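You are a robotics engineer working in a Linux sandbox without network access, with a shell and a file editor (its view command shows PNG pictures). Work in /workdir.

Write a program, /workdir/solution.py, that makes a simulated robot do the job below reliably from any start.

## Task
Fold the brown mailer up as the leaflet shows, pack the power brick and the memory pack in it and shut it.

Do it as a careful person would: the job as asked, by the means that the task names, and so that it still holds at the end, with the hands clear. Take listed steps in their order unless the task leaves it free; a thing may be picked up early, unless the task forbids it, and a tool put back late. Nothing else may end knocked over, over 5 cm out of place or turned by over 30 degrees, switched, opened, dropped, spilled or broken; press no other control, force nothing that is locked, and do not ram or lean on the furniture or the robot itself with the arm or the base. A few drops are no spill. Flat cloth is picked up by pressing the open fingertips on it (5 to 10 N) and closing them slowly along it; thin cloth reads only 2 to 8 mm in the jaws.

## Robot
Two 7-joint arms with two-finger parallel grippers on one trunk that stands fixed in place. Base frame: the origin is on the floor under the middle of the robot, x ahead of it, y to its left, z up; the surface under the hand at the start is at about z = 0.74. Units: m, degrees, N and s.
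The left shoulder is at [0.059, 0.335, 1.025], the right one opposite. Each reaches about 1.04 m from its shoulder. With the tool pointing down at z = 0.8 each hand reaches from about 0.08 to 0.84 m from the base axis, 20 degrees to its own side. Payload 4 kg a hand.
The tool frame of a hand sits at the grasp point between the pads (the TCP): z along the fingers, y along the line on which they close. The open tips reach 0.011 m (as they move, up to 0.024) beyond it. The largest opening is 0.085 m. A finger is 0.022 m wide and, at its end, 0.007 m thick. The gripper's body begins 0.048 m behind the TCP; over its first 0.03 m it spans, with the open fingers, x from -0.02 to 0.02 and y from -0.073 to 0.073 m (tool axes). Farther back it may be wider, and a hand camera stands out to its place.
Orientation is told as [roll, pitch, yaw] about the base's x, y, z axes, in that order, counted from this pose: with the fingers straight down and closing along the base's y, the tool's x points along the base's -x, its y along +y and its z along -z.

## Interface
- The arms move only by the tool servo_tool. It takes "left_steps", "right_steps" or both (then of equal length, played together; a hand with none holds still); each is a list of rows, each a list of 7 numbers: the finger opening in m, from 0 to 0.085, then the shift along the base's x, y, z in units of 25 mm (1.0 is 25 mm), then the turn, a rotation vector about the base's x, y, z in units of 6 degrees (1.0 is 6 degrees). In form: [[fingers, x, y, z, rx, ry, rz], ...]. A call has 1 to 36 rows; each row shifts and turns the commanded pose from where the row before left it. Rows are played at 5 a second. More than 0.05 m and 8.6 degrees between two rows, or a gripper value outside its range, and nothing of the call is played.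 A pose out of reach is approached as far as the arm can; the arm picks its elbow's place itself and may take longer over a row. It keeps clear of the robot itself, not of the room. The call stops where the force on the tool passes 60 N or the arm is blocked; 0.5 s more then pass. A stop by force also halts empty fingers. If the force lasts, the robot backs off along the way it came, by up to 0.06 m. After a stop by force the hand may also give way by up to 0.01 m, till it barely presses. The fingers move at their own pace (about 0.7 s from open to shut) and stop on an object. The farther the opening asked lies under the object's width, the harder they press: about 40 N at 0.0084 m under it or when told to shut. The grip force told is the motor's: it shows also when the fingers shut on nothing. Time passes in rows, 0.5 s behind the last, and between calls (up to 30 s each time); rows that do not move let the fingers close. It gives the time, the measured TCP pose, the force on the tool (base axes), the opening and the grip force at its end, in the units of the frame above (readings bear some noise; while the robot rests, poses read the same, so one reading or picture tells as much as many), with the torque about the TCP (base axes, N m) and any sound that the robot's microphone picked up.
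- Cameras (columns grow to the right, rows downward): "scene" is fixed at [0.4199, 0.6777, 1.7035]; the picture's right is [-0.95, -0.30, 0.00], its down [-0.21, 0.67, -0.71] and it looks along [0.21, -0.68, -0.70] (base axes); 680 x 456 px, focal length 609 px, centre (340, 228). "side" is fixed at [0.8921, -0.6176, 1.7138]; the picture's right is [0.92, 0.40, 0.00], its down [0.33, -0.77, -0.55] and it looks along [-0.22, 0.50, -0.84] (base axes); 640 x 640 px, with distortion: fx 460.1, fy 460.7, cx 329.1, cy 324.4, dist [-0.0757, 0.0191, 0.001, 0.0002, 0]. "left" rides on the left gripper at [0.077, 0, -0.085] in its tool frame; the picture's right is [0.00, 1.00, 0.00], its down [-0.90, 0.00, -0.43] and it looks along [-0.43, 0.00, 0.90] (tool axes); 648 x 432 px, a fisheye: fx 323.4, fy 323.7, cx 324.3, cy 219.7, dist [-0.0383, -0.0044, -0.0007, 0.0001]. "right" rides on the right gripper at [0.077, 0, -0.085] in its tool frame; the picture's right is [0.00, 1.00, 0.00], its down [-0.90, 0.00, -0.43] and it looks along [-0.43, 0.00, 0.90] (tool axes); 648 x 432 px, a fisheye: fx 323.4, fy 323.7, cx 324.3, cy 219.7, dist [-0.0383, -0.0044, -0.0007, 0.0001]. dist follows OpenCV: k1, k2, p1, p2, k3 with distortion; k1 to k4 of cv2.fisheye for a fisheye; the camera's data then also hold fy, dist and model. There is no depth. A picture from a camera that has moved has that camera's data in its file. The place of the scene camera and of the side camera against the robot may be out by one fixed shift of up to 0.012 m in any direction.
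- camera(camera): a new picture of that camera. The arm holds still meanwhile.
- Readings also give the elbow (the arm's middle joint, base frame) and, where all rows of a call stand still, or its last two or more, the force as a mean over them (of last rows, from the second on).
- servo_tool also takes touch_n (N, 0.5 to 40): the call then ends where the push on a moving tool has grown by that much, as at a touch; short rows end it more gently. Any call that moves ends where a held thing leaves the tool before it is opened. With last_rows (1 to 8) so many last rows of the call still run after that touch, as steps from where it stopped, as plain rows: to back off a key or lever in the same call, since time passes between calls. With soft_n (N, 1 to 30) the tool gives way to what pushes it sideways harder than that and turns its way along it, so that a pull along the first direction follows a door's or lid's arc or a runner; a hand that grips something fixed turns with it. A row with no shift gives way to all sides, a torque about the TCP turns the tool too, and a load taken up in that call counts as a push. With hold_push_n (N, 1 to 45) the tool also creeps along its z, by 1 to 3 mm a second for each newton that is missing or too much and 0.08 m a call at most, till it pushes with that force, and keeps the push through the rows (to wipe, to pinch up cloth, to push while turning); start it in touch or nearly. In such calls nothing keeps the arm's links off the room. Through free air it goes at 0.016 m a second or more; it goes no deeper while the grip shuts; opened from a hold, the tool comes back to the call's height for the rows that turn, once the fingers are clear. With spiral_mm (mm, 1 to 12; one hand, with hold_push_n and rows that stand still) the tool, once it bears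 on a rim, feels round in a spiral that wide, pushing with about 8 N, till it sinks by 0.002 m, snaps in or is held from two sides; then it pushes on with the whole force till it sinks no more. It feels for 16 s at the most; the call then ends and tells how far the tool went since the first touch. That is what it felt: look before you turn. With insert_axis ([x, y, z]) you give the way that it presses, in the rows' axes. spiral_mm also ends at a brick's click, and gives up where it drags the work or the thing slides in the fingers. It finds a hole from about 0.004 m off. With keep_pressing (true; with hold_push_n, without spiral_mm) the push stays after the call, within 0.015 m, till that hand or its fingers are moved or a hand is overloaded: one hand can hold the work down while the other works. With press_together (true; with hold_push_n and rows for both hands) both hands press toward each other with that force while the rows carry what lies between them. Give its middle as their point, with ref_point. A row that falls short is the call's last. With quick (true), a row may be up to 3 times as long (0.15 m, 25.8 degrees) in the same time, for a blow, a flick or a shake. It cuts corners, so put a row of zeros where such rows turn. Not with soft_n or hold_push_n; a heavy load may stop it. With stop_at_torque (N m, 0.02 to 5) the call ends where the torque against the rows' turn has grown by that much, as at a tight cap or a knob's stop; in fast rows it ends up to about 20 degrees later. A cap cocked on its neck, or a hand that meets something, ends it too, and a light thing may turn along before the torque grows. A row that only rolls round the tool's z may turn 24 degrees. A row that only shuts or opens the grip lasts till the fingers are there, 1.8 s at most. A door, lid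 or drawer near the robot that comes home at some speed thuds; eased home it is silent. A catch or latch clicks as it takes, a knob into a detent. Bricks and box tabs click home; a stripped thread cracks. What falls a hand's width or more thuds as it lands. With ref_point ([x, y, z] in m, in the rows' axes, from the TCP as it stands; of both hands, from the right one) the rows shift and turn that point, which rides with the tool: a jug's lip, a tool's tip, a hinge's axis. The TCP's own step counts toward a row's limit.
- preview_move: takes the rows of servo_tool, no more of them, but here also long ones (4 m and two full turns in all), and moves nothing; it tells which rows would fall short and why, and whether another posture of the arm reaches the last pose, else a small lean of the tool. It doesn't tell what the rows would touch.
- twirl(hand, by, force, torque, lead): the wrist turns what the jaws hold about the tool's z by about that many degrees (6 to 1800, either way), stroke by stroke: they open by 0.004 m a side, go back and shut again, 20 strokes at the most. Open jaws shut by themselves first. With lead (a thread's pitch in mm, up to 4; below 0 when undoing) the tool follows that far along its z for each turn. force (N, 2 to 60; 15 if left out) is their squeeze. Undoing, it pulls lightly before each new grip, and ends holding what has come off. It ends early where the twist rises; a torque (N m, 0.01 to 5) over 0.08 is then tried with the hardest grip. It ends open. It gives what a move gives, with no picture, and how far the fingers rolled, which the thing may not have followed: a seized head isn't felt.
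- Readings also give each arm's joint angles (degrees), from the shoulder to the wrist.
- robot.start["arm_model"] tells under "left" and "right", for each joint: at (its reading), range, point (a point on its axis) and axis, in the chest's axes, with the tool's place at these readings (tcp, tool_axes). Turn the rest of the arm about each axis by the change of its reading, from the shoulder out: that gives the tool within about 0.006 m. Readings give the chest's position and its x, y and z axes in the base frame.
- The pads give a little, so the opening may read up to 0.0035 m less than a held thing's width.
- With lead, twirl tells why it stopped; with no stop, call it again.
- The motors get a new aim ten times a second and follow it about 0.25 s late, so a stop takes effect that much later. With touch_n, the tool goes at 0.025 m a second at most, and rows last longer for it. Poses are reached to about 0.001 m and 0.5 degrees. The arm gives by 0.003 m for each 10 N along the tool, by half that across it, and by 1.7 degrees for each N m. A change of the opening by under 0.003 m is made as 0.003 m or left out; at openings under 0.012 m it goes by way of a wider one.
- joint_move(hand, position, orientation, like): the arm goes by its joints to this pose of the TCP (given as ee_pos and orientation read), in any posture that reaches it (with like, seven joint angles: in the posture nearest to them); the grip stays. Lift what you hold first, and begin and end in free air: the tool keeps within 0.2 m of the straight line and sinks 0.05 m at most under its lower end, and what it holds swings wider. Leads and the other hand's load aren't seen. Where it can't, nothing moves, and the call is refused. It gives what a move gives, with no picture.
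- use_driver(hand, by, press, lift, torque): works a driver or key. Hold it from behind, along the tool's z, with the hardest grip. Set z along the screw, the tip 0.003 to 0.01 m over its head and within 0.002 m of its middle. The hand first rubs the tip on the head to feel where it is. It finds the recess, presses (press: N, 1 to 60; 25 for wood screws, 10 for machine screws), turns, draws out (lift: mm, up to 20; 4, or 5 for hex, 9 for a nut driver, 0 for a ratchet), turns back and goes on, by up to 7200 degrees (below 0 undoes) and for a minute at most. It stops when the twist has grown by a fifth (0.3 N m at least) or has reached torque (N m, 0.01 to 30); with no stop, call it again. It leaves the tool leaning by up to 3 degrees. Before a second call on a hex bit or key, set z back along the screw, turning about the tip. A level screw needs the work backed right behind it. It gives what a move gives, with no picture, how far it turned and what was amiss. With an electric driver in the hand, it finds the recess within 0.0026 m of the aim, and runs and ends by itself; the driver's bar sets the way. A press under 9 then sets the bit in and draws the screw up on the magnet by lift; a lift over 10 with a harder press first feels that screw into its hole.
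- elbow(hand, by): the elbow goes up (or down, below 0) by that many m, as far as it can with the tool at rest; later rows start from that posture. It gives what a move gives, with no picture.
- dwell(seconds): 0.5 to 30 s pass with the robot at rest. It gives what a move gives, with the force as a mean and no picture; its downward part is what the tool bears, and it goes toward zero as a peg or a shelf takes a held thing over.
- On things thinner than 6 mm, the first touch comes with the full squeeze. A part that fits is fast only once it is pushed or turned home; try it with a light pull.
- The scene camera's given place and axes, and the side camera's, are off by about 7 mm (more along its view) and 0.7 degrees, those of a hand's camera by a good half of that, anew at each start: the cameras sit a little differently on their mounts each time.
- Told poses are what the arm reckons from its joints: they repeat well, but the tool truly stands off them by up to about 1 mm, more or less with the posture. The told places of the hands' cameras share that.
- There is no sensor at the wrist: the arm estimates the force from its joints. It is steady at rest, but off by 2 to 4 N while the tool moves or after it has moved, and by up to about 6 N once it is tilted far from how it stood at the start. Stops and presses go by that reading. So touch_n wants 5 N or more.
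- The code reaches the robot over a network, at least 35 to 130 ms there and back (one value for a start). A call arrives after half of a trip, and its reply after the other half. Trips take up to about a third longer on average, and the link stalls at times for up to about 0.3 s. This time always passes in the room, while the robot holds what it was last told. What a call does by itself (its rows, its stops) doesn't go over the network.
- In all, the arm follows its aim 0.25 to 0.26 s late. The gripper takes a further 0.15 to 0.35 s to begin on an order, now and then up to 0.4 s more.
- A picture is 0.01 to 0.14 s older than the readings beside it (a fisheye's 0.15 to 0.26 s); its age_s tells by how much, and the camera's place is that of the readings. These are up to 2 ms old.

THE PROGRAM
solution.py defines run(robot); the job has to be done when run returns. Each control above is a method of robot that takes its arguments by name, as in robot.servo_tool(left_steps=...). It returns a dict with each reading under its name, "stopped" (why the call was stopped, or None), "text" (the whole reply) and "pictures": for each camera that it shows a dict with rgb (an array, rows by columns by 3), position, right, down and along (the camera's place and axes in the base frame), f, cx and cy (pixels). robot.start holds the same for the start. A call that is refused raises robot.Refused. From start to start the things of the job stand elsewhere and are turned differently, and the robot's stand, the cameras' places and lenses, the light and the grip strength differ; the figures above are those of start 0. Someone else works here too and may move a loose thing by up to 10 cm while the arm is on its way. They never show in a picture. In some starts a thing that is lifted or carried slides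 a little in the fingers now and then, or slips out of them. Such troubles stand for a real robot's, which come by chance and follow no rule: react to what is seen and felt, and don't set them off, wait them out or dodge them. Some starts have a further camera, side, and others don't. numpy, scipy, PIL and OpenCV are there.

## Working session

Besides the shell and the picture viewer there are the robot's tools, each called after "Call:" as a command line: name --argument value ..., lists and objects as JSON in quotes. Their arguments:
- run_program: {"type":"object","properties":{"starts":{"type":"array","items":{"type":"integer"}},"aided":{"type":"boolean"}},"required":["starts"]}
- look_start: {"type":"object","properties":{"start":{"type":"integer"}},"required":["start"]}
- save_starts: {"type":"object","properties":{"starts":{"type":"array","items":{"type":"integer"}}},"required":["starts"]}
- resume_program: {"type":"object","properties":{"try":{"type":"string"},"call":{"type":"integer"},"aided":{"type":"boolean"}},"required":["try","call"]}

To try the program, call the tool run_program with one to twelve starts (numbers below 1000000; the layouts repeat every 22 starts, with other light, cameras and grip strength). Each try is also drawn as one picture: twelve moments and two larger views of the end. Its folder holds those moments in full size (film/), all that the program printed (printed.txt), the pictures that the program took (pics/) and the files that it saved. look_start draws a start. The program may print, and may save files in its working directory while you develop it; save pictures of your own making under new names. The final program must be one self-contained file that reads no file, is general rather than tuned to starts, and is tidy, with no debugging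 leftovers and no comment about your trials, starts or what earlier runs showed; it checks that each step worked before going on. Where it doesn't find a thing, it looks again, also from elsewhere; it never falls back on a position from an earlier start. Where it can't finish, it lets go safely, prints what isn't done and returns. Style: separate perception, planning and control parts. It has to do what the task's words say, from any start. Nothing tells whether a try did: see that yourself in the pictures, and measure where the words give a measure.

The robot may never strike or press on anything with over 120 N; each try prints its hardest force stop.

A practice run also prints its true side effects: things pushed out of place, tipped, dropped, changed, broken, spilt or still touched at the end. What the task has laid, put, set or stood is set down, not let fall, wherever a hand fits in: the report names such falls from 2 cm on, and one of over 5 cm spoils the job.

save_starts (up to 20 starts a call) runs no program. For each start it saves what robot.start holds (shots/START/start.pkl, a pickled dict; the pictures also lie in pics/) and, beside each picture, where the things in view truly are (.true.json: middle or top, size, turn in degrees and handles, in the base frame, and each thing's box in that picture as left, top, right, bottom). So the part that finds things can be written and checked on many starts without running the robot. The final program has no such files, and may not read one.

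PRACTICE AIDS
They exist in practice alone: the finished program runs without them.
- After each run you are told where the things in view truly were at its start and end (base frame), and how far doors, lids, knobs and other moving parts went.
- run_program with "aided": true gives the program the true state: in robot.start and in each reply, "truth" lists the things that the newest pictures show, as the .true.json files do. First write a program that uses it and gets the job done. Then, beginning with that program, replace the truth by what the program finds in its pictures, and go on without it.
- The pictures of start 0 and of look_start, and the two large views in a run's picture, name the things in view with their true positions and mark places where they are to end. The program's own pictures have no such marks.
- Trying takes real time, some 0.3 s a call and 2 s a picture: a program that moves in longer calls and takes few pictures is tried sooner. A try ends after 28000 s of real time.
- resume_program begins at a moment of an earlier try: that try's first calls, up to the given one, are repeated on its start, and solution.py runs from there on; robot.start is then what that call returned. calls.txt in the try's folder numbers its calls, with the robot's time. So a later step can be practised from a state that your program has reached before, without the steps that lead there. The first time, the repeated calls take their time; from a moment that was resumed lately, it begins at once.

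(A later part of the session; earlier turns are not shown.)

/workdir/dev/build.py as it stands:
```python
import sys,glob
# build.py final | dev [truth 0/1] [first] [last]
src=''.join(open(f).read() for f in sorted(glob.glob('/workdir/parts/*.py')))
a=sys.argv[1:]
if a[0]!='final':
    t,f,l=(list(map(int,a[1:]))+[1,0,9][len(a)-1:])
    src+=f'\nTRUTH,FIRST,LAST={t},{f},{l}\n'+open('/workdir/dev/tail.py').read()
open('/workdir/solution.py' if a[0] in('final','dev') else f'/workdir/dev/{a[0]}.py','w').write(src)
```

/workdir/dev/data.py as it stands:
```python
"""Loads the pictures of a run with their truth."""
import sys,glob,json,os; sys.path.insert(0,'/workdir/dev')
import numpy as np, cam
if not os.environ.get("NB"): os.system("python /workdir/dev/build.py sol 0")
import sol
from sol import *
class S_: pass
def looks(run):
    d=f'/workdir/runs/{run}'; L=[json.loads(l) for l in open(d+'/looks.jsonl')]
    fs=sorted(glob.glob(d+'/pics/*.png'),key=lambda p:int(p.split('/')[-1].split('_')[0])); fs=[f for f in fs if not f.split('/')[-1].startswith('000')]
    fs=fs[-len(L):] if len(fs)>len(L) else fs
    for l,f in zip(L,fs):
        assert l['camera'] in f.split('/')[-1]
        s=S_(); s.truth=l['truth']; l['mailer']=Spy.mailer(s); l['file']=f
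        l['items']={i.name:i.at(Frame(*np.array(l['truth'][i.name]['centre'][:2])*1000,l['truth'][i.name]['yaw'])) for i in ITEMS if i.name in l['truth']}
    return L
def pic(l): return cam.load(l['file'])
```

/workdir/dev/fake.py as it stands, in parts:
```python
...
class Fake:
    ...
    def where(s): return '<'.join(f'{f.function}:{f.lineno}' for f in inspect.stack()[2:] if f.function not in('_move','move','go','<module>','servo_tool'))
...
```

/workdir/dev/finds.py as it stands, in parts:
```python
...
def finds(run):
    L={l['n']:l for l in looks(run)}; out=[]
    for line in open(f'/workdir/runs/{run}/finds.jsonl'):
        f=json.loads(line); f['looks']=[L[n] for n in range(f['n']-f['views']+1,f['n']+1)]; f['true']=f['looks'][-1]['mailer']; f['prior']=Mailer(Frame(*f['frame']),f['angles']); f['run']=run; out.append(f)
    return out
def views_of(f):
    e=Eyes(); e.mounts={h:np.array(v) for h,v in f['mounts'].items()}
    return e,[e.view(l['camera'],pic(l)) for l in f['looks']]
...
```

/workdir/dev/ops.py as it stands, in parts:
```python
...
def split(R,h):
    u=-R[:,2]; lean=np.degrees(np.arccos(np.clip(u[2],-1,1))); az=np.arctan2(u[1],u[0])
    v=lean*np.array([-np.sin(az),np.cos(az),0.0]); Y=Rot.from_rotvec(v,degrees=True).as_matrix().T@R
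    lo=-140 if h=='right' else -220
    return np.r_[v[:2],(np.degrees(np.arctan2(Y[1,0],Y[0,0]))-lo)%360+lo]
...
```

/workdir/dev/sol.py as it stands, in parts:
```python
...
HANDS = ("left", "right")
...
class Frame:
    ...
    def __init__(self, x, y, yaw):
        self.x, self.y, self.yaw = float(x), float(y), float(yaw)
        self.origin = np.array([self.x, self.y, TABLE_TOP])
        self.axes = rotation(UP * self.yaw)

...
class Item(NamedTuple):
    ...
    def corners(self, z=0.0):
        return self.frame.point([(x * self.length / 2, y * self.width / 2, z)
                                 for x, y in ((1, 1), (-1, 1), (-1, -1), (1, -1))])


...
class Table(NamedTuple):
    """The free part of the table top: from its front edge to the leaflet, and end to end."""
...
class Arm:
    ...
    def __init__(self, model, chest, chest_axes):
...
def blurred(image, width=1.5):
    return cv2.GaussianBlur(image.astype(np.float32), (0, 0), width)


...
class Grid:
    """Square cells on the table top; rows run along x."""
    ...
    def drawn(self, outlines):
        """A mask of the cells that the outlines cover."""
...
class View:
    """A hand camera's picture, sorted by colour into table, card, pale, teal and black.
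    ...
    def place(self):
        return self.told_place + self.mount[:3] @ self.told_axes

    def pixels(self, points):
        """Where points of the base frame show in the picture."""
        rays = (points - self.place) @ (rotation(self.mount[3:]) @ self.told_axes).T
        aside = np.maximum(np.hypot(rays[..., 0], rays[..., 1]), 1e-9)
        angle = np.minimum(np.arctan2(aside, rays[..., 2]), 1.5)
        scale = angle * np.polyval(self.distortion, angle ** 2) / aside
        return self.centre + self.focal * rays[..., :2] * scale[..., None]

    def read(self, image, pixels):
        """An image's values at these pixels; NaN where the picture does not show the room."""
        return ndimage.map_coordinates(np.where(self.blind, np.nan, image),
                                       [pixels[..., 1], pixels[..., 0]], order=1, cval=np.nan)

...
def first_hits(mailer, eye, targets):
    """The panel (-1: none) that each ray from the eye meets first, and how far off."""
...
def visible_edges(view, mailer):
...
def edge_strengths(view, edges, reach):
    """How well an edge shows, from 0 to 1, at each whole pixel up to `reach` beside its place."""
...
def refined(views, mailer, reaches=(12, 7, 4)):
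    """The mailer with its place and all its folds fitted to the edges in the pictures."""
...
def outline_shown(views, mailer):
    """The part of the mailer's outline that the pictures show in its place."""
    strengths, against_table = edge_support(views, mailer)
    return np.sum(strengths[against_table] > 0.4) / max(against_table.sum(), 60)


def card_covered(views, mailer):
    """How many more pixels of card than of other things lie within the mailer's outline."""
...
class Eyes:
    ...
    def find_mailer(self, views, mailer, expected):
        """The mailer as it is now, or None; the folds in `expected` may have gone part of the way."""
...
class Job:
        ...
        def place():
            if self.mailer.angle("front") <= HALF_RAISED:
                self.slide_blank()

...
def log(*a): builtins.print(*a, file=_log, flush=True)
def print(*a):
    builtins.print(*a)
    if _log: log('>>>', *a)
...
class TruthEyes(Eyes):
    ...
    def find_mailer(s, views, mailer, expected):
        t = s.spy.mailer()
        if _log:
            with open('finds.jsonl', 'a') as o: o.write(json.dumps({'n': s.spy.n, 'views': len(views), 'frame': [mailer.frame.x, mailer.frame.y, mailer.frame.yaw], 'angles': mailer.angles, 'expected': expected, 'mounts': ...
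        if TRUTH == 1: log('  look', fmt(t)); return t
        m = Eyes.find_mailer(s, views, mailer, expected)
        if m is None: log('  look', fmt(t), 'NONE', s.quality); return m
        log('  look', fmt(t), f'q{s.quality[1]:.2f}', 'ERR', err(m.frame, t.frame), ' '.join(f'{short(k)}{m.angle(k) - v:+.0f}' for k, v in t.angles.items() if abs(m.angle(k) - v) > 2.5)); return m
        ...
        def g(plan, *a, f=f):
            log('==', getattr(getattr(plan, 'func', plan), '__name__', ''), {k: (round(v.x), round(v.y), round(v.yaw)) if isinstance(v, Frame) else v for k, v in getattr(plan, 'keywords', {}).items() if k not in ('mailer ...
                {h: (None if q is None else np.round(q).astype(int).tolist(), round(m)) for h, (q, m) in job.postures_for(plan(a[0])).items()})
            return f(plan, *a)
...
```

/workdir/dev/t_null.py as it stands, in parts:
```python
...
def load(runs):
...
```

```bash
cd /workdir && python - <<'E'
import json
t=json.load(open('dev/tables.json'))
t.update({'11':[464.1,981,-648.7,630.1],'12':[366.4,882,-596.7,680],'13':[414.4,912,-648,629.9],'14':[363.5,876,-598.2,681.7]})
json.dump(t,open('dev/tables.json','w'))
E
ls runs | tail -20; cat dev/finds.py dev/t_find.py dev/t_show.py dev/seg.sh dev/summary.py; ls runs/055_start13
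```

```text
050_start7
050_start8
050_start9
051_start0
051_start10
051_start4
051_start6
052_start0
052_start1
052_start3
052_start9
053_start4
054_start0
054_start10
054_start4
054_start6
055_start11
055_start12
055_start13
055_start14
import sys; sys.path.insert(0,'/workdir/dev')
from data import *
from builtins import print
def finds(run):
    L={l['n']:l for l in looks(run)}; out=[]
    for line in open(f'/workdir/runs/{run}/finds.jsonl'):
        f=json.loads(line); f['looks']=[L[n] for n in range(f['n']-f['views']+1,f['n']+1)]; f['true']=f['looks'][-1]['mailer']; f['prior']=Mailer(Frame(*f['frame']),f['angles']); f['run']=run; out.append(f)
    return out
def views_of(f):
    e=Eyes(); e.mounts={h:np.array(v) for h,v in f['mounts'].items()}
    return e,[e.view(l['camera'],pic(l)) for l in f['looks']]
def draw(f,views,mailers,scale=1,layer=None):
    ims=[]
    for l,v in zip(f['looks'],views):
        im=np.ascontiguousarray(pic(l)['rgb'][...,::-1]) if layer is None else cv2.cvtColor(np.uint8(np.clip(layer(v),0,1)*255*~v.blind),cv2.COLOR_GRAY2BGR)
        im=cv2.resize(im,None,fx=scale,fy=scale,interpolation=cv2.INTER_CUBIC)
        for m,c in zip(mailers,((0,255,0),(255,0,255),(255,255,0))):
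            for p in visible_edges(v,m).pixels: cv2.circle(im,tuple(np.rint((p+0.5)*scale-0.5).astype(int).tolist()),0 if scale<2 else 1,c,-1)
        ims.append(im)
    return ims
if __name__=='__main__':
    F=[f for f in finds(sys.argv[1]) if f['views']==2]; idx=list(map(int,sys.argv[2:]))
    if not idx: print([(i,list(map(short,f['expected']))) for i,f in enumerate(F)])
    else:
        rows=[]
        for i in idx: e,V=views_of(F[i]); rows.append(np.hstack([im[40:] for im in draw(F[i],V,[])]))
        cv2.imwrite('/workdir/view/a.png',np.vstack(rows))
import sys,time; sys.path.insert(0,'/workdir/dev')
from finds import *
nv=int(os.environ.get('NV',2)); V_=int(os.environ.get('V',0))
for spec in sys.argv[1:]:
    run,_,idx=spec.partition(':'); F=[f for f in finds(run) if f['views']==nv]; print(run)
    for i,f in enumerate(F):
        if idx and i not in [int(j)%len(F) for j in idx.split(',')]: continue
        e,V=views_of(f); t0=time.time(); m=e.find_mailer(V,f['prior'].folded(last.angles) if i and not idx and nv==2 else f['prior'],f['expected']); t=f['true']; last=m or t
        if m is None: print(i,'NONE',e.quality); continue
        d=np.hypot(m.frame.x-t.frame.x,m.frame.y-t.frame.y); A={k:m.angle(k)-v for k,v in t.angles.items()}
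        if V_ or d>2.5 or abs(wrap(m.frame.yaw-t.frame.yaw))>1 or max(abs(v) for k,v in A.items() if k[-3:]!="top" and "inner" not in k and not ("ear" in k and t.angle(k.split()[0]+" top")>60))>3.5 or e.quality[0] or e.quality[1]<0.8:
            print(f' {i}',' '.join(map(short,f['expected'])),'prior',err(f['prior'].frame,t.frame),'err',err(m.frame,t.frame),' '.join(f'{short(k)}{t.angle(k):.0f}{v:+.0f}' for k,v in A.items() if abs(v)>2.5),'q',e.quality[0],f'{e.quality[1]:.2f}',e.quality[2],f'{time.time()-t0:.1f}s')
import sys; sys.path.insert(0,'/workdir/dev')
from finds import *
rows=[]; nv=int(os.environ.get('NV',2))
for spec in sys.argv[1:]:
    run,i=spec.split(':'); F=[f for f in finds(run) if f['views']==nv]; f=F[int(i)]
    e,V=views_of(f); m=e.find_mailer(V,f['prior'],f['expected']) or f['prior']
    ims=draw(f,V,[f['true'],m],2); out=[]
    for v,im in zip(V,ims):
        c=np.clip(v.pixels(rim_of(f['true'])),0,[647,431]); c=np.int32(c.min(0)+c.max(0)); x=np.clip(c[0]-400,0,1296-800); y=np.clip(c[1]-330,0,864-660)
        out.append(im[y:y+660,x:x+800])
    rows.append(np.hstack(out))
cv2.imwrite('/workdir/view/a.png',np.vstack(rows))
#!/bin/bash
# seg.sh RUN PATTERN [N] : the log of the N-th plan that matches
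awk -v pat="$2" -v want="${3:-1}" '/^== /{f=0; if($0~pat){n++; if(n==want) f=1}} f' /workdir/runs/$1/log.txt | sed -e 's/ e-\?[0-9]* / /g' -e 's/servo //' -e 's/ [0-9]*s / /' -e 's/; the commanded.*//' -e 's/ | $//' | cut -c1-170
import sys,glob,re,collections
for run in sorted(glob.glob(f'/workdir/runs/{sys.argv[1]}*'),key=lambda r:int(r.split('start')[-1])):
    L=open(run+'/log.txt').read().split('\n'); tag=''; out=[]; plans=[]
    for l in L:
        if l.startswith('== '):
            tag=l.split()[1].replace('plan_','')+('' if "'hand'" not in l else l.split("'hand': '")[1][0].upper()); plans.append(tag)
        l=re.sub(r'; the commanded pose.*|\(the readings.*','',l)
        if l.startswith(('>>>','   REF')) or (l.startswith('   !') and 'held thing' not in l and 'click' not in l) or 'Error' in l or 'Trouble:' in l: out.append(f'{tag}: {l.strip()[:110]}')
        m=re.search(r'ERR \[(\S+) (\S+) (\S+)\](.*)',l)
        if l.startswith('  look') and ('NONE' in l or m and (max(abs(float(m[1])),abs(float(m[2])))>3.5 or abs(float(m[3]))>1.3 or float(re.search(r' q(\S+)',l)[1])<0.75 or any(abs(int(v))>5 for k,v in re.findall(r'(\w+?)([+-]\d+)',m[4]) if k in('front','back','LO','RO','LW','RW') or tag[:4]=='ears' or k in('flap','lid') and tag!='lid'))): out.append(f"{tag}: {l[l.index(' q') if m else 0:][:120]}")
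        if l.startswith('  item') and m and max(abs(float(m[1])),abs(float(m[2])))>8: out.append(f'{tag}: {l.strip()[:110]}')
        if l.startswith('  slid') and (abs(float(l.split()[1])-float(l.split()[3]))>4 or abs(float(l.split()[3]))>6): out.append(f'{tag}: {l.strip()}')
        if ' elbow ' in l: out.append(f'{tag}: elbow')
    c=collections.Counter(plans); once=('stroke','parking','carry','packing')
    print(run.split('/')[-1],[l for l in L if l.startswith('#####')][-1][6:150],{k:v for k,v in c.items() if v>1 or k in('nudge','drawing_near','dragging')},'clicks',sum(l.count('click') for l in L),[l for l in L if l.startswith('  table')][:1])
    for t,n in collections.Counter(out).items(): print('    ',t,f'x{n}' if n>1 else '')
calls.jsonl
calls.txt
film
film.png
finds.jsonl
log.txt
looks.jsonl
pics
printed.txt
solution.py
```

```bash
cd /workdir && grep -n "look\|==\|>>>\|####" runs/055_start13/log.txt | tail -20; cat runs/055_start13/finds.jsonl | cut -c1-150 | tail -5; ls runs/055_start13/pics | tail; tail -5 runs/055_start13/calls.txt | cut -c1-200
```

```text
69:  look (513.0,40.0,-92.0)  q0.96 ERR [+0.5 -0.9 -0.3] 
72:== plan_stroke {} {'left': (None, 78), 'right': (None, 79)}
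79:  look (513.3,39.0,-92.0)  q0.95 ERR [+0.2 -0.6 -0.0] 
82:== plan_stroke {} {'left': (None, 78), 'right': (None, 79)}
89:  look (513.3,39.0,-92.0)  q0.96 ERR [+0.3 -0.5 +0.0] 
92:== plan_stroke {} {'left': (None, 78), 'right': (None, 80)}
99:  look (513.3,39.0,-92.0)  q0.96 ERR [-0.2 -0.4 +0.1] front+3
102:##### raising the front wall real 224s
103:== plan_front_wall {} {'left': (None, 66), 'right': ([-28, 52, -102, 98, 72, 89, -75], 47)}
120:  look (513.8,39.0,-91.7) front=78 q0.93 ERR [-0.1 -0.8 +0.0] 
121:##### raising the back wall real 298s
122:== plan_carry {'goal': (594, 0, 0)} {'left': (None, 95), 'right': ([0, 14, -26, 99, 20, 50, -35], 46)}
134:  look (594.8,0.7,-0.1) front=78 q0.95 ERR [-0.6 +0.3 -0.1] 
135:== plan_back_wall {} {'left': (None, 93), 'right': (None, 42)}
158:  look (594.8,-2.3,-0.1) front=78 back=76 NONE (6, np.float64(0.6583333333333333), 44342)
165:  look (594.8,-2.3,-0.1) front=78 back=76 NONE (6, np.float64(0.6282660332541568), 72908)
168:    log('#####', name, f'real {time.time() - t0:.0f}s'); stage()
179:    self.look(expected)
181:  File "solution.py", line 1901, in look
185:##### FAILED real 433s
{"n": 98, "views": 1, "frame": [513.1770630208997, 38.5929354798959, -91.92692520773198], "angles": {"front": 2.7697738579117765, "back": -0.445995835
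{"n": 110, "views": 2, "frame": [513.1770630208997, 38.5929354798959, -91.92692520773198], "angles": {"front": 2.7697738579117765, "back": -0.44599583
{"n": 123, "views": 2, "frame": [594.383690235348, 0.0, 0.0], "angles": {"front": 77.84441216415314, "back": -0.5249132091190097, "lid": 0.99789482593
{"n": 147, "views": 2, "frame": [594.218893886907, 1.0184333143735576, -0.2200079101461155], "angles": {"front": 78.6658215656795, "back": -0.60675023
{"n": 155, "views": 4, "frame": [594.218893886907, 1.0184333143735576, -0.2200079101461155], "angles": {"front": 78.6658215656795, "back": -0.60675023
152_right.json
152_right.png
178_left.json
178_left.png
179_right.json
179_right.png
182_left.json
182_left.png
186_right.json
186_right.png
151 365.6 s servo_tool
152 367.8 s servo_tool
153 367.8 s camera
154 369.2 s servo_tool
155 371.4 s servo_tool
```

```bash
cd /workdir && python - <<'E'
import re
s=open('dev/finds.py').read()
s=s.replace("f=json.loads(line); f['looks']=[L[n] for n in range(f['n']-f['views']+1,f['n']+1)]","f=json.loads(line); f['looks']=[L[n] for n in sorted(k for k in L if k<=f['n'])[-f['views']:]]")
open('dev/finds.py','w').write(s)
s=open('dev/t_show.py').read()
s=s.replace("m=e.find_mailer(V,f['prior'],f['expected']) or f['prior']","m=e.find_mailer(V,f['prior'],f['expected']) or refined(V,f['true'])")
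open('dev/t_show.py','w').write(s)
E
python dev/t_show.py 055_start13:-1; cat dev/data.py
```

```text
"""Loads the pictures of a run with their truth."""
import sys,glob,json,os; sys.path.insert(0,'/workdir/dev')
import numpy as np, cam
if not os.environ.get("NB"): os.system("python /workdir/dev/build.py sol 0")
import sol
from sol import *
class S_: pass
def looks(run):
    d=f'/workdir/runs/{run}'; L=[json.loads(l) for l in open(d+'/looks.jsonl')]
    fs=sorted(glob.glob(d+'/pics/*.png'),key=lambda p:int(p.split('/')[-1].split('_')[0])); fs=[f for f in fs if not f.split('/')[-1].startswith('000')]
    fs=fs[-len(L):] if len(fs)>len(L) else fs
    for l,f in zip(L,fs):
        assert l['camera'] in f.split('/')[-1]
        s=S_(); s.truth=l['truth']; l['mailer']=Spy.mailer(s); l['file']=f
        l['items']={i.name:i.at(Frame(*np.array(l['truth'][i.name]['centre'][:2])*1000,l['truth'][i.name]['yaw'])) for i in ITEMS if i.name in l['truth']}
    return L
def pic(l): return cam.load(l['file'])
```

View /workdir/view/a.png

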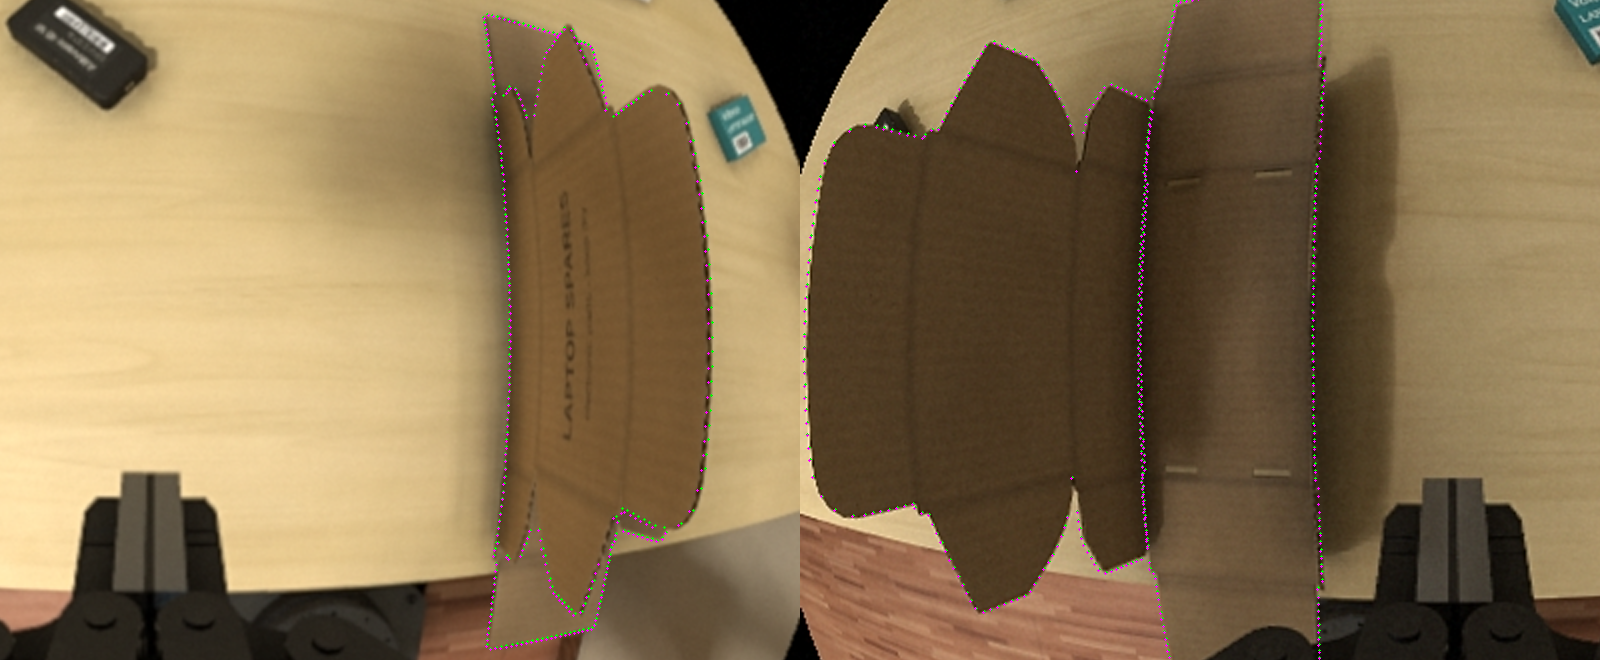

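```bash
cd /workdir && cat > dev/t_support.py <<'E'
import sys; sys.path.insert(0,'/workdir/dev')
from finds import *
nv=int(os.environ.get('NV',2))
run,i=sys.argv[1].split(':'); F=[f for f in finds(run) if f['views']==nv]; f=F[int(i)]
e,V=views_of(f); m=refined(V,f['true']); rows=[]
for l,v in zip(f['looks'],V):
    im=np.ascontiguousarray(pic(l)['rgb'][...,::-1]); E=visible_edges(v,m); s=edge_strengths(v,E,1).max(1)
    for p,q,t in zip(E.pixels,s,E.against_table):
        if t and np.isfinite(q): cv2.circle(im,tuple(np.rint(p).astype(int).tolist()),1,(0,255,0) if q>0.4 else (0,0,255),-1)
    lay=np.uint8(255*np.dstack([v.pale,v.wood,v.card])*~v.blind[...,None])
    rows.append(np.hstack([im,lay]))
cv2.imwrite('/workdir/view/a.png',np.vstack(rows)); print(outline_shown(V,m),card_covered(V,m))
E
python dev/t_support.py 055_start13:-1
```

```text
0.6645702306079665 44376.25
```

View /workdir/view/a.png

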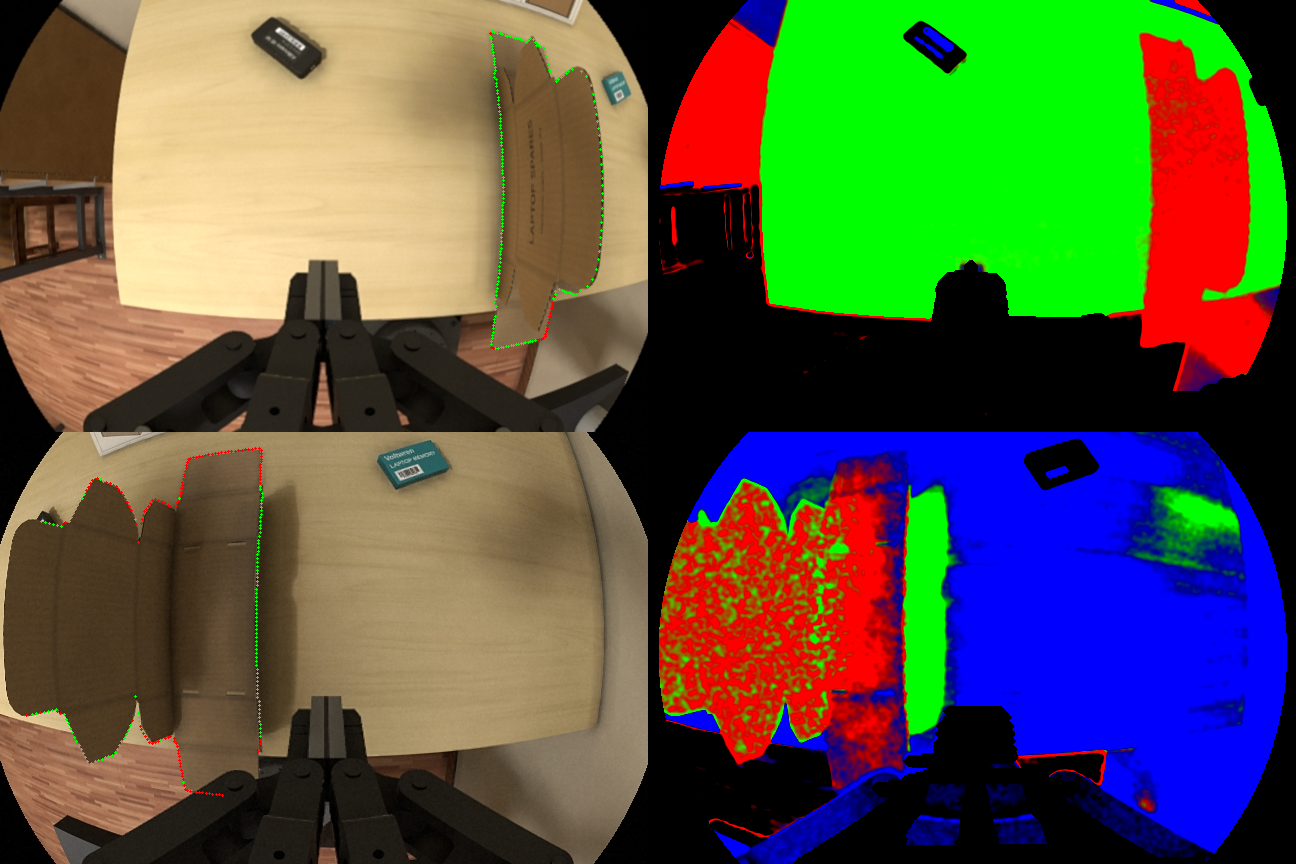

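```bash
cd /workdir && cat > dev/t_ref.py <<'E'
"""Cache, for many pictures, the colour measures on a table grid and which cells truly show bare table."""
import sys,pickle; sys.path.insert(0,'/workdir/dev')
from data import *
from builtins import print
T=json.load(open('/workdir/dev/tables.json'))
out=[]
G=Grid(8,(300,1100),(-540,520))
for run in sorted(os.listdir('/workdir/runs')):
    if not os.path.exists(f'/workdir/runs/{run}/looks.jsonl'): continue
    k=int(run.split('start')[-1].split('_')[0])%22
    try: L=looks(run)
    except Exception as e: print(run,'skip',type(e)); continue
    t=Table(*T[str(k)])
    for l in L:
        if l['camera'] not in HANDS: continue
        p=pic(l); v=View.__new__(View); v.sort_colours=lambda rgb:None; v.mask_fingers=lambda:None; View.__init__(v,l['camera'],p,np.zeros(6))
        rgb=blurred(p['rgb'],0.7); red, green, blue = np.log(rgb + 4).transpose(2, 0, 1); glare = rgb[..., 0] > 246
        measures = np.array([blurred(green), blurred(red - blue), blurred(red - green + 0.55 * (blue - green)), blurred(glare)])
        px=v.pixels(G.points); M=np.array([v.read(im,px) for im in measures],np.float16)
        hit,_=first_hits(l['mailer'],v.place,G.points.reshape(-1,3)); hit=hit.reshape(G.points.shape[:2])>=0
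        things=G.drawn([i.corners() for i in l['items'].values()])>0
        x=G.points[...,0]
        bare=~ndimage.binary_dilation(hit|things,iterations=2)&(x>t.front+10)&(x<t.back-10)
        out.append(dict(run=run,n=l['n'],cam=l['camera'],M=M,bare=bare,card=ndimage.binary_erosion(hit),file=l['file'],z=v.place[2]))
    print(run,len(L),end='; ',flush=True)
pickle.dump(out,open('/tmp/ref.pkl','wb'))
E
time python dev/t_ref.py
```

```text
050_start0 10; 050_start1 10; 050_start10 10; 050_start2 10; 050_start3 10; 050_start4 10; 050_start5 10; 050_start6 10; 050_start7 10; 050_start8 10; 050_start9 10; 051_start0 43; 051_start10 41; 051_start4 25; 051_start6 51; 052_start0 57; 052_start1 69; 052_start3 66; 052_start9 79; 054_start0 64; 054_start10 75; 054_start4 77; 054_start6 85; 055_start11 52; 055_start12 40; 055_start13 34; 055_start14 40; 
real	1m6.271s
user	0m59.084s
sys	0m5.942s
```

```bash
cd /workdir && cat > dev/t_ref2.py <<'E'
import sys,pickle,collections,numpy as np,warnings; warnings.simplefilter('ignore')
D=pickle.load(open('/tmp/ref.pkl','rb'))
X=np.arange(300,1100,8)[:,None]*np.ones(133)
by=collections.defaultdict(list)
def old(M,lo=470,hi=780):
    M=np.where((X>=lo)&(X<hi),M,np.nan)
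    light,warmth,redness,glaring=M
    lit = light > np.nanpercentile(light, 80) - 0.9
    wooden = lit & (warmth > np.percentile(warmth[lit], 70) - 0.15) & (glaring < 0.05)
    r = np.percentile(redness[wooden], 5) + 0.008
    wooden &= redness < r + 0.025
    return [np.median(light[wooden]), np.median(warmth[wooden]), r]
if __name__=='__main__':
  for d in D:
    M=d['M'].astype(np.float32); b=d['bare']&np.isfinite(M[0])&(M[3]<0.05); c=d['card']&np.isfinite(M[0])&(M[3]<0.05)
    if b.sum()<100: continue
    try: o=old(M)
    except Exception: o=[np.nan]*3
    by[d['run'],d['cam']].append([*np.median(M[:3,b],1),*np.percentile(M[1,b],[5,95]),*np.percentile(M[2,b],[5,95]),*(np.median(M[:3,c],1) if c.sum()>30 else [np.nan]*3),*o])
  for k,v in by.items():
    if len(v)<10: continue
    v=np.array(v); f=lambda a:'%.2f..%.2f'%(np.nanmin(a),np.nanmax(a)); g=lambda a:'%.3f..%.3f'%(np.nanmin(a),np.nanmax(a))
    print(k[0],k[1][0],len(v),'L',f(v[:,0]),'W',f(v[:,1]),'R',g(v[:,2]),'| card-table L',f(v[:,7]-v[:,0]),'W',f(v[:,8]-v[:,1]),'R',g(v[:,9]-v[:,2]),'| old err W',f(v[:,11]-v[:,1]),'R',g(v[:,12]-v[:,2]))
E
python dev/t_ref2.py
```

```text
051_start0 l 20 L 3.76..5.40 W 0.36..0.39 R -0.072..-0.052 | card-table L -0.81..1.19 W 0.07..0.33 R 0.050..0.075 | old err W -0.01..0.04 R -0.009..0.002
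051_start0 r 23 L 3.82..5.16 W 0.38..0.41 R -0.062..-0.052 | card-table L -0.91..0.89 W 0.05..0.29 R 0.055..0.071 | old err W -0.01..0.03 R -0.008..0.003
051_start10 l 20 L 4.69..5.28 W 0.26..0.28 R -0.024..-0.017 | card-table L -0.85..-0.04 W 0.07..0.37 R 0.053..0.069 | old err W -0.00..0.02 R -0.003..0.003
051_start10 r 21 L 5.04..5.23 W 0.26..0.29 R -0.054..-0.046 | card-table L -0.86..-0.37 W 0.06..0.27 R 0.055..0.068 | old err W -0.00..0.21 R -0.007..0.006
051_start4 l 11 L 3.61..4.99 W 0.30..0.36 R -0.047..-0.033 | card-table L -0.83..1.07 W 0.03..0.35 R 0.051..0.066 | old err W 0.00..0.09 R -0.009..-0.001
051_start4 r 14 L 4.64..5.05 W 0.12..0.16 R -0.141..-0.137 | card-table L -0.85..0.04 W 0.02..0.24 R 0.051..0.063 | old err W 0.00..0.08 R -0.004..0.004
051_start6 l 25 L 3.66..5.19 W 0.32..0.38 R -0.028..-0.008 | card-table L -0.84..0.94 W 0.07..0.35 R 0.050..0.071 | old err W 0.00..0.06 R -0.018..-0.001
051_start6 r 26 L 3.49..5.12 W 0.21..0.38 R -0.035..-0.009 | card-table L -0.83..1.04 W 0.06..0.26 R 0.043..0.068 | old err W 0.00..0.18 R -0.025..-0.001
052_start0 l 28 L 3.74..5.40 W 0.35..0.40 R -0.072..-0.051 | card-table L -0.52..1.21 W 0.06..0.11 R 0.051..0.066 | old err W -0.00..0.04 R -0.009..0.004
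052_start0 r 29 L 3.68..5.20 W 0.38..0.40 R -0.062..-0.052 | card-table L -0.48..1.03 W 0.06..0.10 R 0.054..0.063 | old err W -0.00..0.03 R -0.009..0.002
052_start1 l 33 L 3.50..5.30 W 0.33..0.38 R -0.040..-0.012 | card-table L -0.86..1.35 W 0.06..0.39 R 0.032..0.079 | old err W -0.01..0.05 R -0.022..-0.004
052_start1 r 36 L 3.62..5.27 W 0.36..0.42 R -0.050..-0.034 | card-table L -0.89..1.10 W 0.07..0.28 R 0.052..0.078 | old err W 0.00..0.04 R -0.013..-0.002
052_start3 l 32 L 4.79..5.29 W 0.38..0.42 R -0.048..-0.034 | card-table L -0.82..0.05 W 0.05..0.36 R 0.050..0.078 | old err W -0.01..0.03 R -0.015..0.000
052_start3 r 34 L 3.48..5.14 W 0.37..0.43 R -0.043..-0.027 | card-table L -0.93..1.27 W 0.06..0.29 R 0.050..0.078 | old err W 0.00..0.05 R -0.012..-0.000
052_start9 l 40 L 3.39..5.27 W 0.46..0.49 R -0.018..0.014 | card-table L -1.55..1.37 W 0.06..0.49 R 0.026..0.077 | old err W -0.00..0.04 R -0.033..-0.004
052_start9 r 39 L 4.18..5.20 W 0.44..0.48 R -0.029..-0.003 | card-table L -0.85..0.52 W 0.06..0.28 R 0.043..0.076 | old err W -0.00..0.04 R -0.028..-0.001
054_start0 l 31 L 3.76..5.40 W 0.36..0.40 R -0.072..-0.051 | card-table L -0.88..1.18 W 0.07..0.32 R 0.051..0.078 | old err W -0.01..0.03 R -0.008..0.002
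054_start0 r 33 L 3.82..5.17 W 0.38..0.41 R -0.062..-0.051 | card-table L -0.90..0.89 W 0.05..0.29 R 0.055..0.076 | old err W -0.01..0.03 R -0.009..0.003
054_start10 l 36 L 4.74..5.27 W 0.27..0.34 R -0.030..-0.017 | card-table L -1.00..-0.06 W 0.06..0.38 R 0.054..0.078 | old err W -0.05..0.03 R -0.006..0.002
054_start10 r 39 L 5.04..5.23 W 0.26..0.29 R -0.054..-0.046 | card-table L -0.94..-0.37 W 0.05..0.27 R 0.056..0.075 | old err W -0.00..0.20 R -0.007..0.005
054_start4 l 35 L 3.60..5.01 W 0.31..0.38 R -0.049..-0.033 | card-table L -0.98..1.07 W 0.03..0.35 R 0.051..0.070 | old err W -0.01..0.09 R -0.009..-0.001
054_start4 r 42 L 4.64..5.06 W 0.12..0.16 R -0.144..-0.136 | card-table L -0.92..0.04 W 0.02..0.24 R 0.048..0.068 | old err W -0.00..0.08 R -0.004..0.004
054_start6 l 43 L 3.67..5.21 W 0.32..0.38 R -0.028..-0.008 | card-table L -0.91..0.94 W 0.07..0.35 R 0.050..0.077 | old err W -0.00..0.06 R -0.018..-0.002
054_start6 r 42 L 3.50..5.12 W 0.20..0.38 R -0.037..-0.010 | card-table L -0.84..1.04 W 0.06..0.26 R 0.044..0.078 | old err W -0.00..0.19 R -0.024..-0.002
055_start11 l 26 L 3.65..5.26 W 0.34..0.36 R -0.024..-0.011 | card-table L -0.88..1.02 W 0.06..0.34 R 0.055..0.081 | old err W -0.01..0.02 R -0.008..0.004
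055_start11 r 26 L 3.79..5.11 W 0.19..0.35 R -0.058..-0.036 | card-table L -1.19..0.78 W 0.03..0.41 R 0.048..0.079 | old err W -0.01..0.16 R -0.018..0.003
055_start12 l 20 L 3.40..5.27 W 0.32..0.39 R -0.056..-0.040 | card-table L -1.33..1.26 W 0.05..0.13 R 0.040..0.063 | old err W -0.01..0.07 R -0.011..-0.003
055_start12 r 20 L 3.85..5.17 W 0.25..0.39 R -0.051..-0.022 | card-table L -0.46..0.84 W 0.06..0.23 R 0.035..0.063 | old err W 0.00..0.16 R -0.031..-0.002
055_start13 l 17 L 3.83..5.25 W 0.43..0.48 R -0.052..-0.032 | card-table L -0.73..0.96 W 0.04..0.35 R 0.047..0.071 | old err W -0.01..0.04 R -0.011..0.003
055_start13 r 17 L 3.76..5.01 W 0.40..0.48 R -0.044..-0.024 | card-table L -0.86..0.74 W 0.07..0.29 R 0.050..0.069 | old err W 0.00..0.23 R -0.019..0.011
055_start14 l 19 L 3.82..5.25 W 0.42..0.48 R -0.049..-0.028 | card-table L -0.73..1.10 W 0.05..0.36 R 0.032..0.073 | old err W -0.00..0.06 R -0.025..-0.000
055_start14 r 21 L 3.90..5.08 W 0.42..0.47 R -0.039..-0.022 | card-table L -0.88..0.73 W 0.05..0.31 R 0.045..0.074 | old err W 0.00..0.24 R -0.017..0.010
```

```bash
cd /workdir && cat > dev/t_ref3.py <<'E'
from t_ref2 import *
def new(M,usual,lo=470,hi=800):
    M=np.where((X>=lo)&(X<hi),M,np.nan)
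    light,warmth,redness,glaring=M
    wooden = (np.abs(warmth-usual[1])<0.07) & (glaring < 0.05)&(light>usual[0]-1.3)&(np.abs(redness-usual[2])<0.04)
    if wooden.sum()<60: return [*usual,wooden.sum()]
    r = np.percentile(redness[wooden], 5) + 0.008
    wooden &= redness < r + 0.025
    return [np.median(light[wooden]), np.median(warmth[wooden]), r,wooden.sum()]
first={}
for d in D:
    M=d['M'].astype(np.float32); k=d['run'],d['cam']; b=d['bare']&np.isfinite(M[0])&(M[3]<0.05)&(M[0]>4.2)
    if k not in first: first[k]=old(M)
    try: o=old(M)
    except Exception: o=[np.nan]*3
    by[k].append([*(np.median(M[:3,b],1) if b.sum()>100 else [np.nan]*3),*o,*new(M,first[k])])
for k,v in by.items():
    if len(v)<10: continue
    v=np.array(v); f=lambda a:'%.2f..%.2f'%(np.nanmin(a),np.nanmax(a)); g=lambda a:'%.3f..%.3f'%(np.nanmin(a),np.nanmax(a))
    print(k[0],k[1][0],'first-med',np.round(first[k]-np.nanmedian(v[:,:3],0),3),'old',f(v[:,3]-v[:,0]),f(v[:,4]-v[:,1]),g(v[:,5]-v[:,2]),'new',f(v[:,6]-v[:,0]),f(v[:,7]-v[:,1]),g(v[:,8]-v[:,2]),int(v[:,9].min()))
print([ (k[0][4:],k[1][0],round(first[k][1]-np.nanmedian(np.array(v)[:,1]),2)) for k,v in by.items() if len(v)<10])
E
cd dev && python t_ref3.py
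```

```text
051_start0 l first-med [ 0.109 -0.014 -0.009] old -0.06..0.13 -0.02..0.02 -0.006..0.007 new -0.04..0.20 -0.02..0.01 -0.006..0.004 480
051_start0 r first-med [ 0.055 -0.017 -0.01 ] old -0.05..0.04 -0.01..0.01 -0.005..0.007 new -0.04..0.06 -0.01..0.01 -0.009..0.001 478
051_start10 l first-med [ 0.096 -0.008 -0.001] old 0.00..0.03 -0.01..0.00 -0.002..0.004 new 0.00..0.07 -0.01..0.00 -0.002..0.001 781
051_start10 r first-med [ 0.051 -0.003 -0.   ] old -0.64..0.02 -0.00..0.21 -0.002..0.006 new -0.04..0.03 -0.01..0.02 -0.005..-0.001 1040
051_start4 l first-med [-0.109  0.016 -0.001] old -0.04..0.02 -0.00..0.01 -0.003..0.001 new -0.05..0.02 -0.00..0.01 -0.004..-0.001 708
051_start4 r first-med [ 0.053  0.006 -0.   ] old -0.12..0.00 -0.00..0.03 -0.004..0.004 new -0.08..0.01 -0.00..0.01 -0.005..0.002 759
051_start6 l first-med [ 0.133 -0.011 -0.   ] old -0.05..0.07 -0.00..0.01 -0.006..0.000 new -0.05..0.07 -0.00..0.01 -0.008..-0.001 828
051_start6 r first-med [-0.039  0.007 -0.003] old -0.17..0.00 -0.00..0.04 -0.005..0.000 new -0.03..0.01 -0.00..0.01 -0.007..-0.002 844
052_start0 l first-med [ 0.119 -0.016 -0.011] old -0.06..0.13 -0.02..0.02 -0.007..0.007 new -0.04..0.20 -0.02..0.01 -0.006..0.004 479
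052_start0 r first-med [ 0.02  -0.007 -0.009] old -0.05..0.02 -0.00..0.01 -0.005..0.007 new -0.04..0.02 -0.01..0.01 -0.009..0.001 476
052_start1 l first-med [ 0.086 -0.006 -0.01 ] old -0.11..0.05 -0.01..0.01 -0.009..0.004 new -0.05..0.08 -0.02..0.00 -0.011..-0.003 368
052_start1 r first-med [ 0.08  -0.002 -0.004] old -0.06..0.02 0.00..0.02 -0.008..-0.001 new -0.05..0.04 -0.01..0.00 -0.008..-0.002 590
052_start3 l first-med [ 0.055  0.026 -0.002] old -0.03..0.07 -0.01..0.01 -0.005..0.004 new -0.02..0.06 -0.01..0.01 -0.009..0.001 731
052_start3 r first-med [ 0.008 -0.004 -0.006] old -0.07..0.02 -0.00..0.01 -0.005..0.007 new -0.05..0.03 -0.00..0.00 -0.008..0.000 370
052_start9 l first-med [ 0.068 -0.004 -0.006] old -0.04..0.05 -0.01..0.01 -0.010..-0.003 new -0.03..0.06 -0.01..0.01 -0.011..-0.003 708
052_start9 r first-med [ 0.035 -0.003 -0.006] old -0.04..0.01 -0.00..0.02 -0.007..-0.001 new -0.04..0.02 -0.01..0.01 -0.008..-0.002 1113
054_start0 l first-med [ 0.109 -0.016 -0.01 ] old -0.05..0.14 -0.02..0.02 -0.005..0.007 new -0.04..0.21 -0.02..0.01 -0.005..0.005 466
054_start0 r first-med [ 0.039 -0.016 -0.009] old -0.05..0.04 -0.01..0.01 -0.009..0.007 new -0.04..0.06 -0.01..0.01 -0.010..0.001 157
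054_start10 l first-med [ 0.105 -0.008 -0.001] old -0.04..0.25 -0.05..0.01 -0.004..0.004 new 0.00..0.30 -0.05..0.00 -0.004..0.001 125
054_start10 r first-med [ 0.07  -0.008 -0.   ] old -0.61..0.02 -0.00..0.20 -0.003..0.005 new -0.04..0.05 -0.01..0.02 -0.004..-0.000 640
054_start4 l first-med [-0.094  0.015 -0.002] old -0.04..0.07 -0.01..0.01 -0.004..0.002 new -0.05..0.09 -0.03..0.01 -0.006..-0.001 582
054_start4 r first-med [ 0.043  0.011 -0.001] old -0.11..0.00 -0.00..0.02 -0.004..0.004 new -0.07..0.00 -0.00..0.01 -0.005..0.001 795
054_start6 l first-med [ 0.113 -0.011 -0.002] old -0.05..0.04 -0.01..0.01 -0.007..0.000 new -0.05..0.08 -0.01..0.01 -0.009..-0.001 828
054_start6 r first-med [-0.029  0.002 -0.005] old -0.09..0.00 -0.00..0.02 -0.005..0.000 new -0.03..0.02 -0.00..0.01 -0.007..-0.002 850
055_start11 l first-med [ 0.172 -0.012  0.003] old -0.02..0.12 -0.02..-0.00 -0.001..0.007 new -0.02..0.20 -0.04..-0.00 -0.002..0.004 433
055_start11 r first-med [ 0.006 -0.011  0.003] old -0.15..0.03 -0.01..0.02 0.001..0.006 new -0.14..0.05 -0.02..0.02 -0.000..0.007 40
055_start12 l first-med [ 0.098 -0.01  -0.005] old -0.03..0.02 -0.01..0.01 -0.005..0.002 new -0.02..0.02 -0.01..0.00 -0.006..0.001 497
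055_start12 r first-med [-0.02   0.003 -0.003] old -0.11..0.00 -0.00..0.01 -0.003..-0.001 new -0.09..0.00 -0.00..0.00 -0.007..-0.002 521
055_start13 l first-med [ 0.047 -0.008  0.005] old -0.01..0.04 -0.01..0.00 -0.004..0.005 new -0.00..0.04 -0.01..0.00 -0.006..-0.000 598
055_start13 r first-med [ 0.016 -0.006  0.001] old -0.70..0.01 -0.00..0.23 -0.002..0.011 new -0.07..0.01 -0.00..0.01 -0.005..-0.002 551
055_start14 l first-med [-0.047  0.01  -0.005] old -0.04..0.08 -0.02..0.01 -0.006..0.001 new -0.04..0.09 -0.02..0.01 -0.007..-0.003 455
055_start14 r first-med [-0.016  0.009 -0.008] old -0.69..0.00 0.00..0.24 -0.012..0.010 new -0.06..0.02 -0.00..0.01 -0.013..-0.005 534
[('start0', 'l', np.float64(-0.02)), ('start0', 'r', np.float64(-0.01)), ('start1', 'l', np.float64(-0.01)), ('start1', 'r', np.float64(0.0)), ('start10', 'l', np.float64(-0.01)), ('start10', 'r', np.float64(0.0)), ('start2', 'l', np.float64(-0.0)), ('start2', 'r', np.float64(0.0)), ('start3', 'l', np.float64(0.02)), ('start3', 'r', np.float64(-0.01)), ('start4', 'l', np.float64(0.0)), ('start4', 'r', np.float64(-0.0)), ('start5', 'l', np.float64(-0.02)), ('start5', 'r', np.float64(0.0)), ('start6', 'l', np.float64(-0.01)), ('start6', 'r', np.float64(0.01)), ('start7', 'l', np.float64(-0.01)), ('start7', 'r', np.float64(0.01)), ('start8', 'l', np.float64(0.0)), ('start8', 'r', np.float64(0.0)), ('start9', 'l', np.float64(-0.02)), ('start9', 'r', np.float64(-0.0))]
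```

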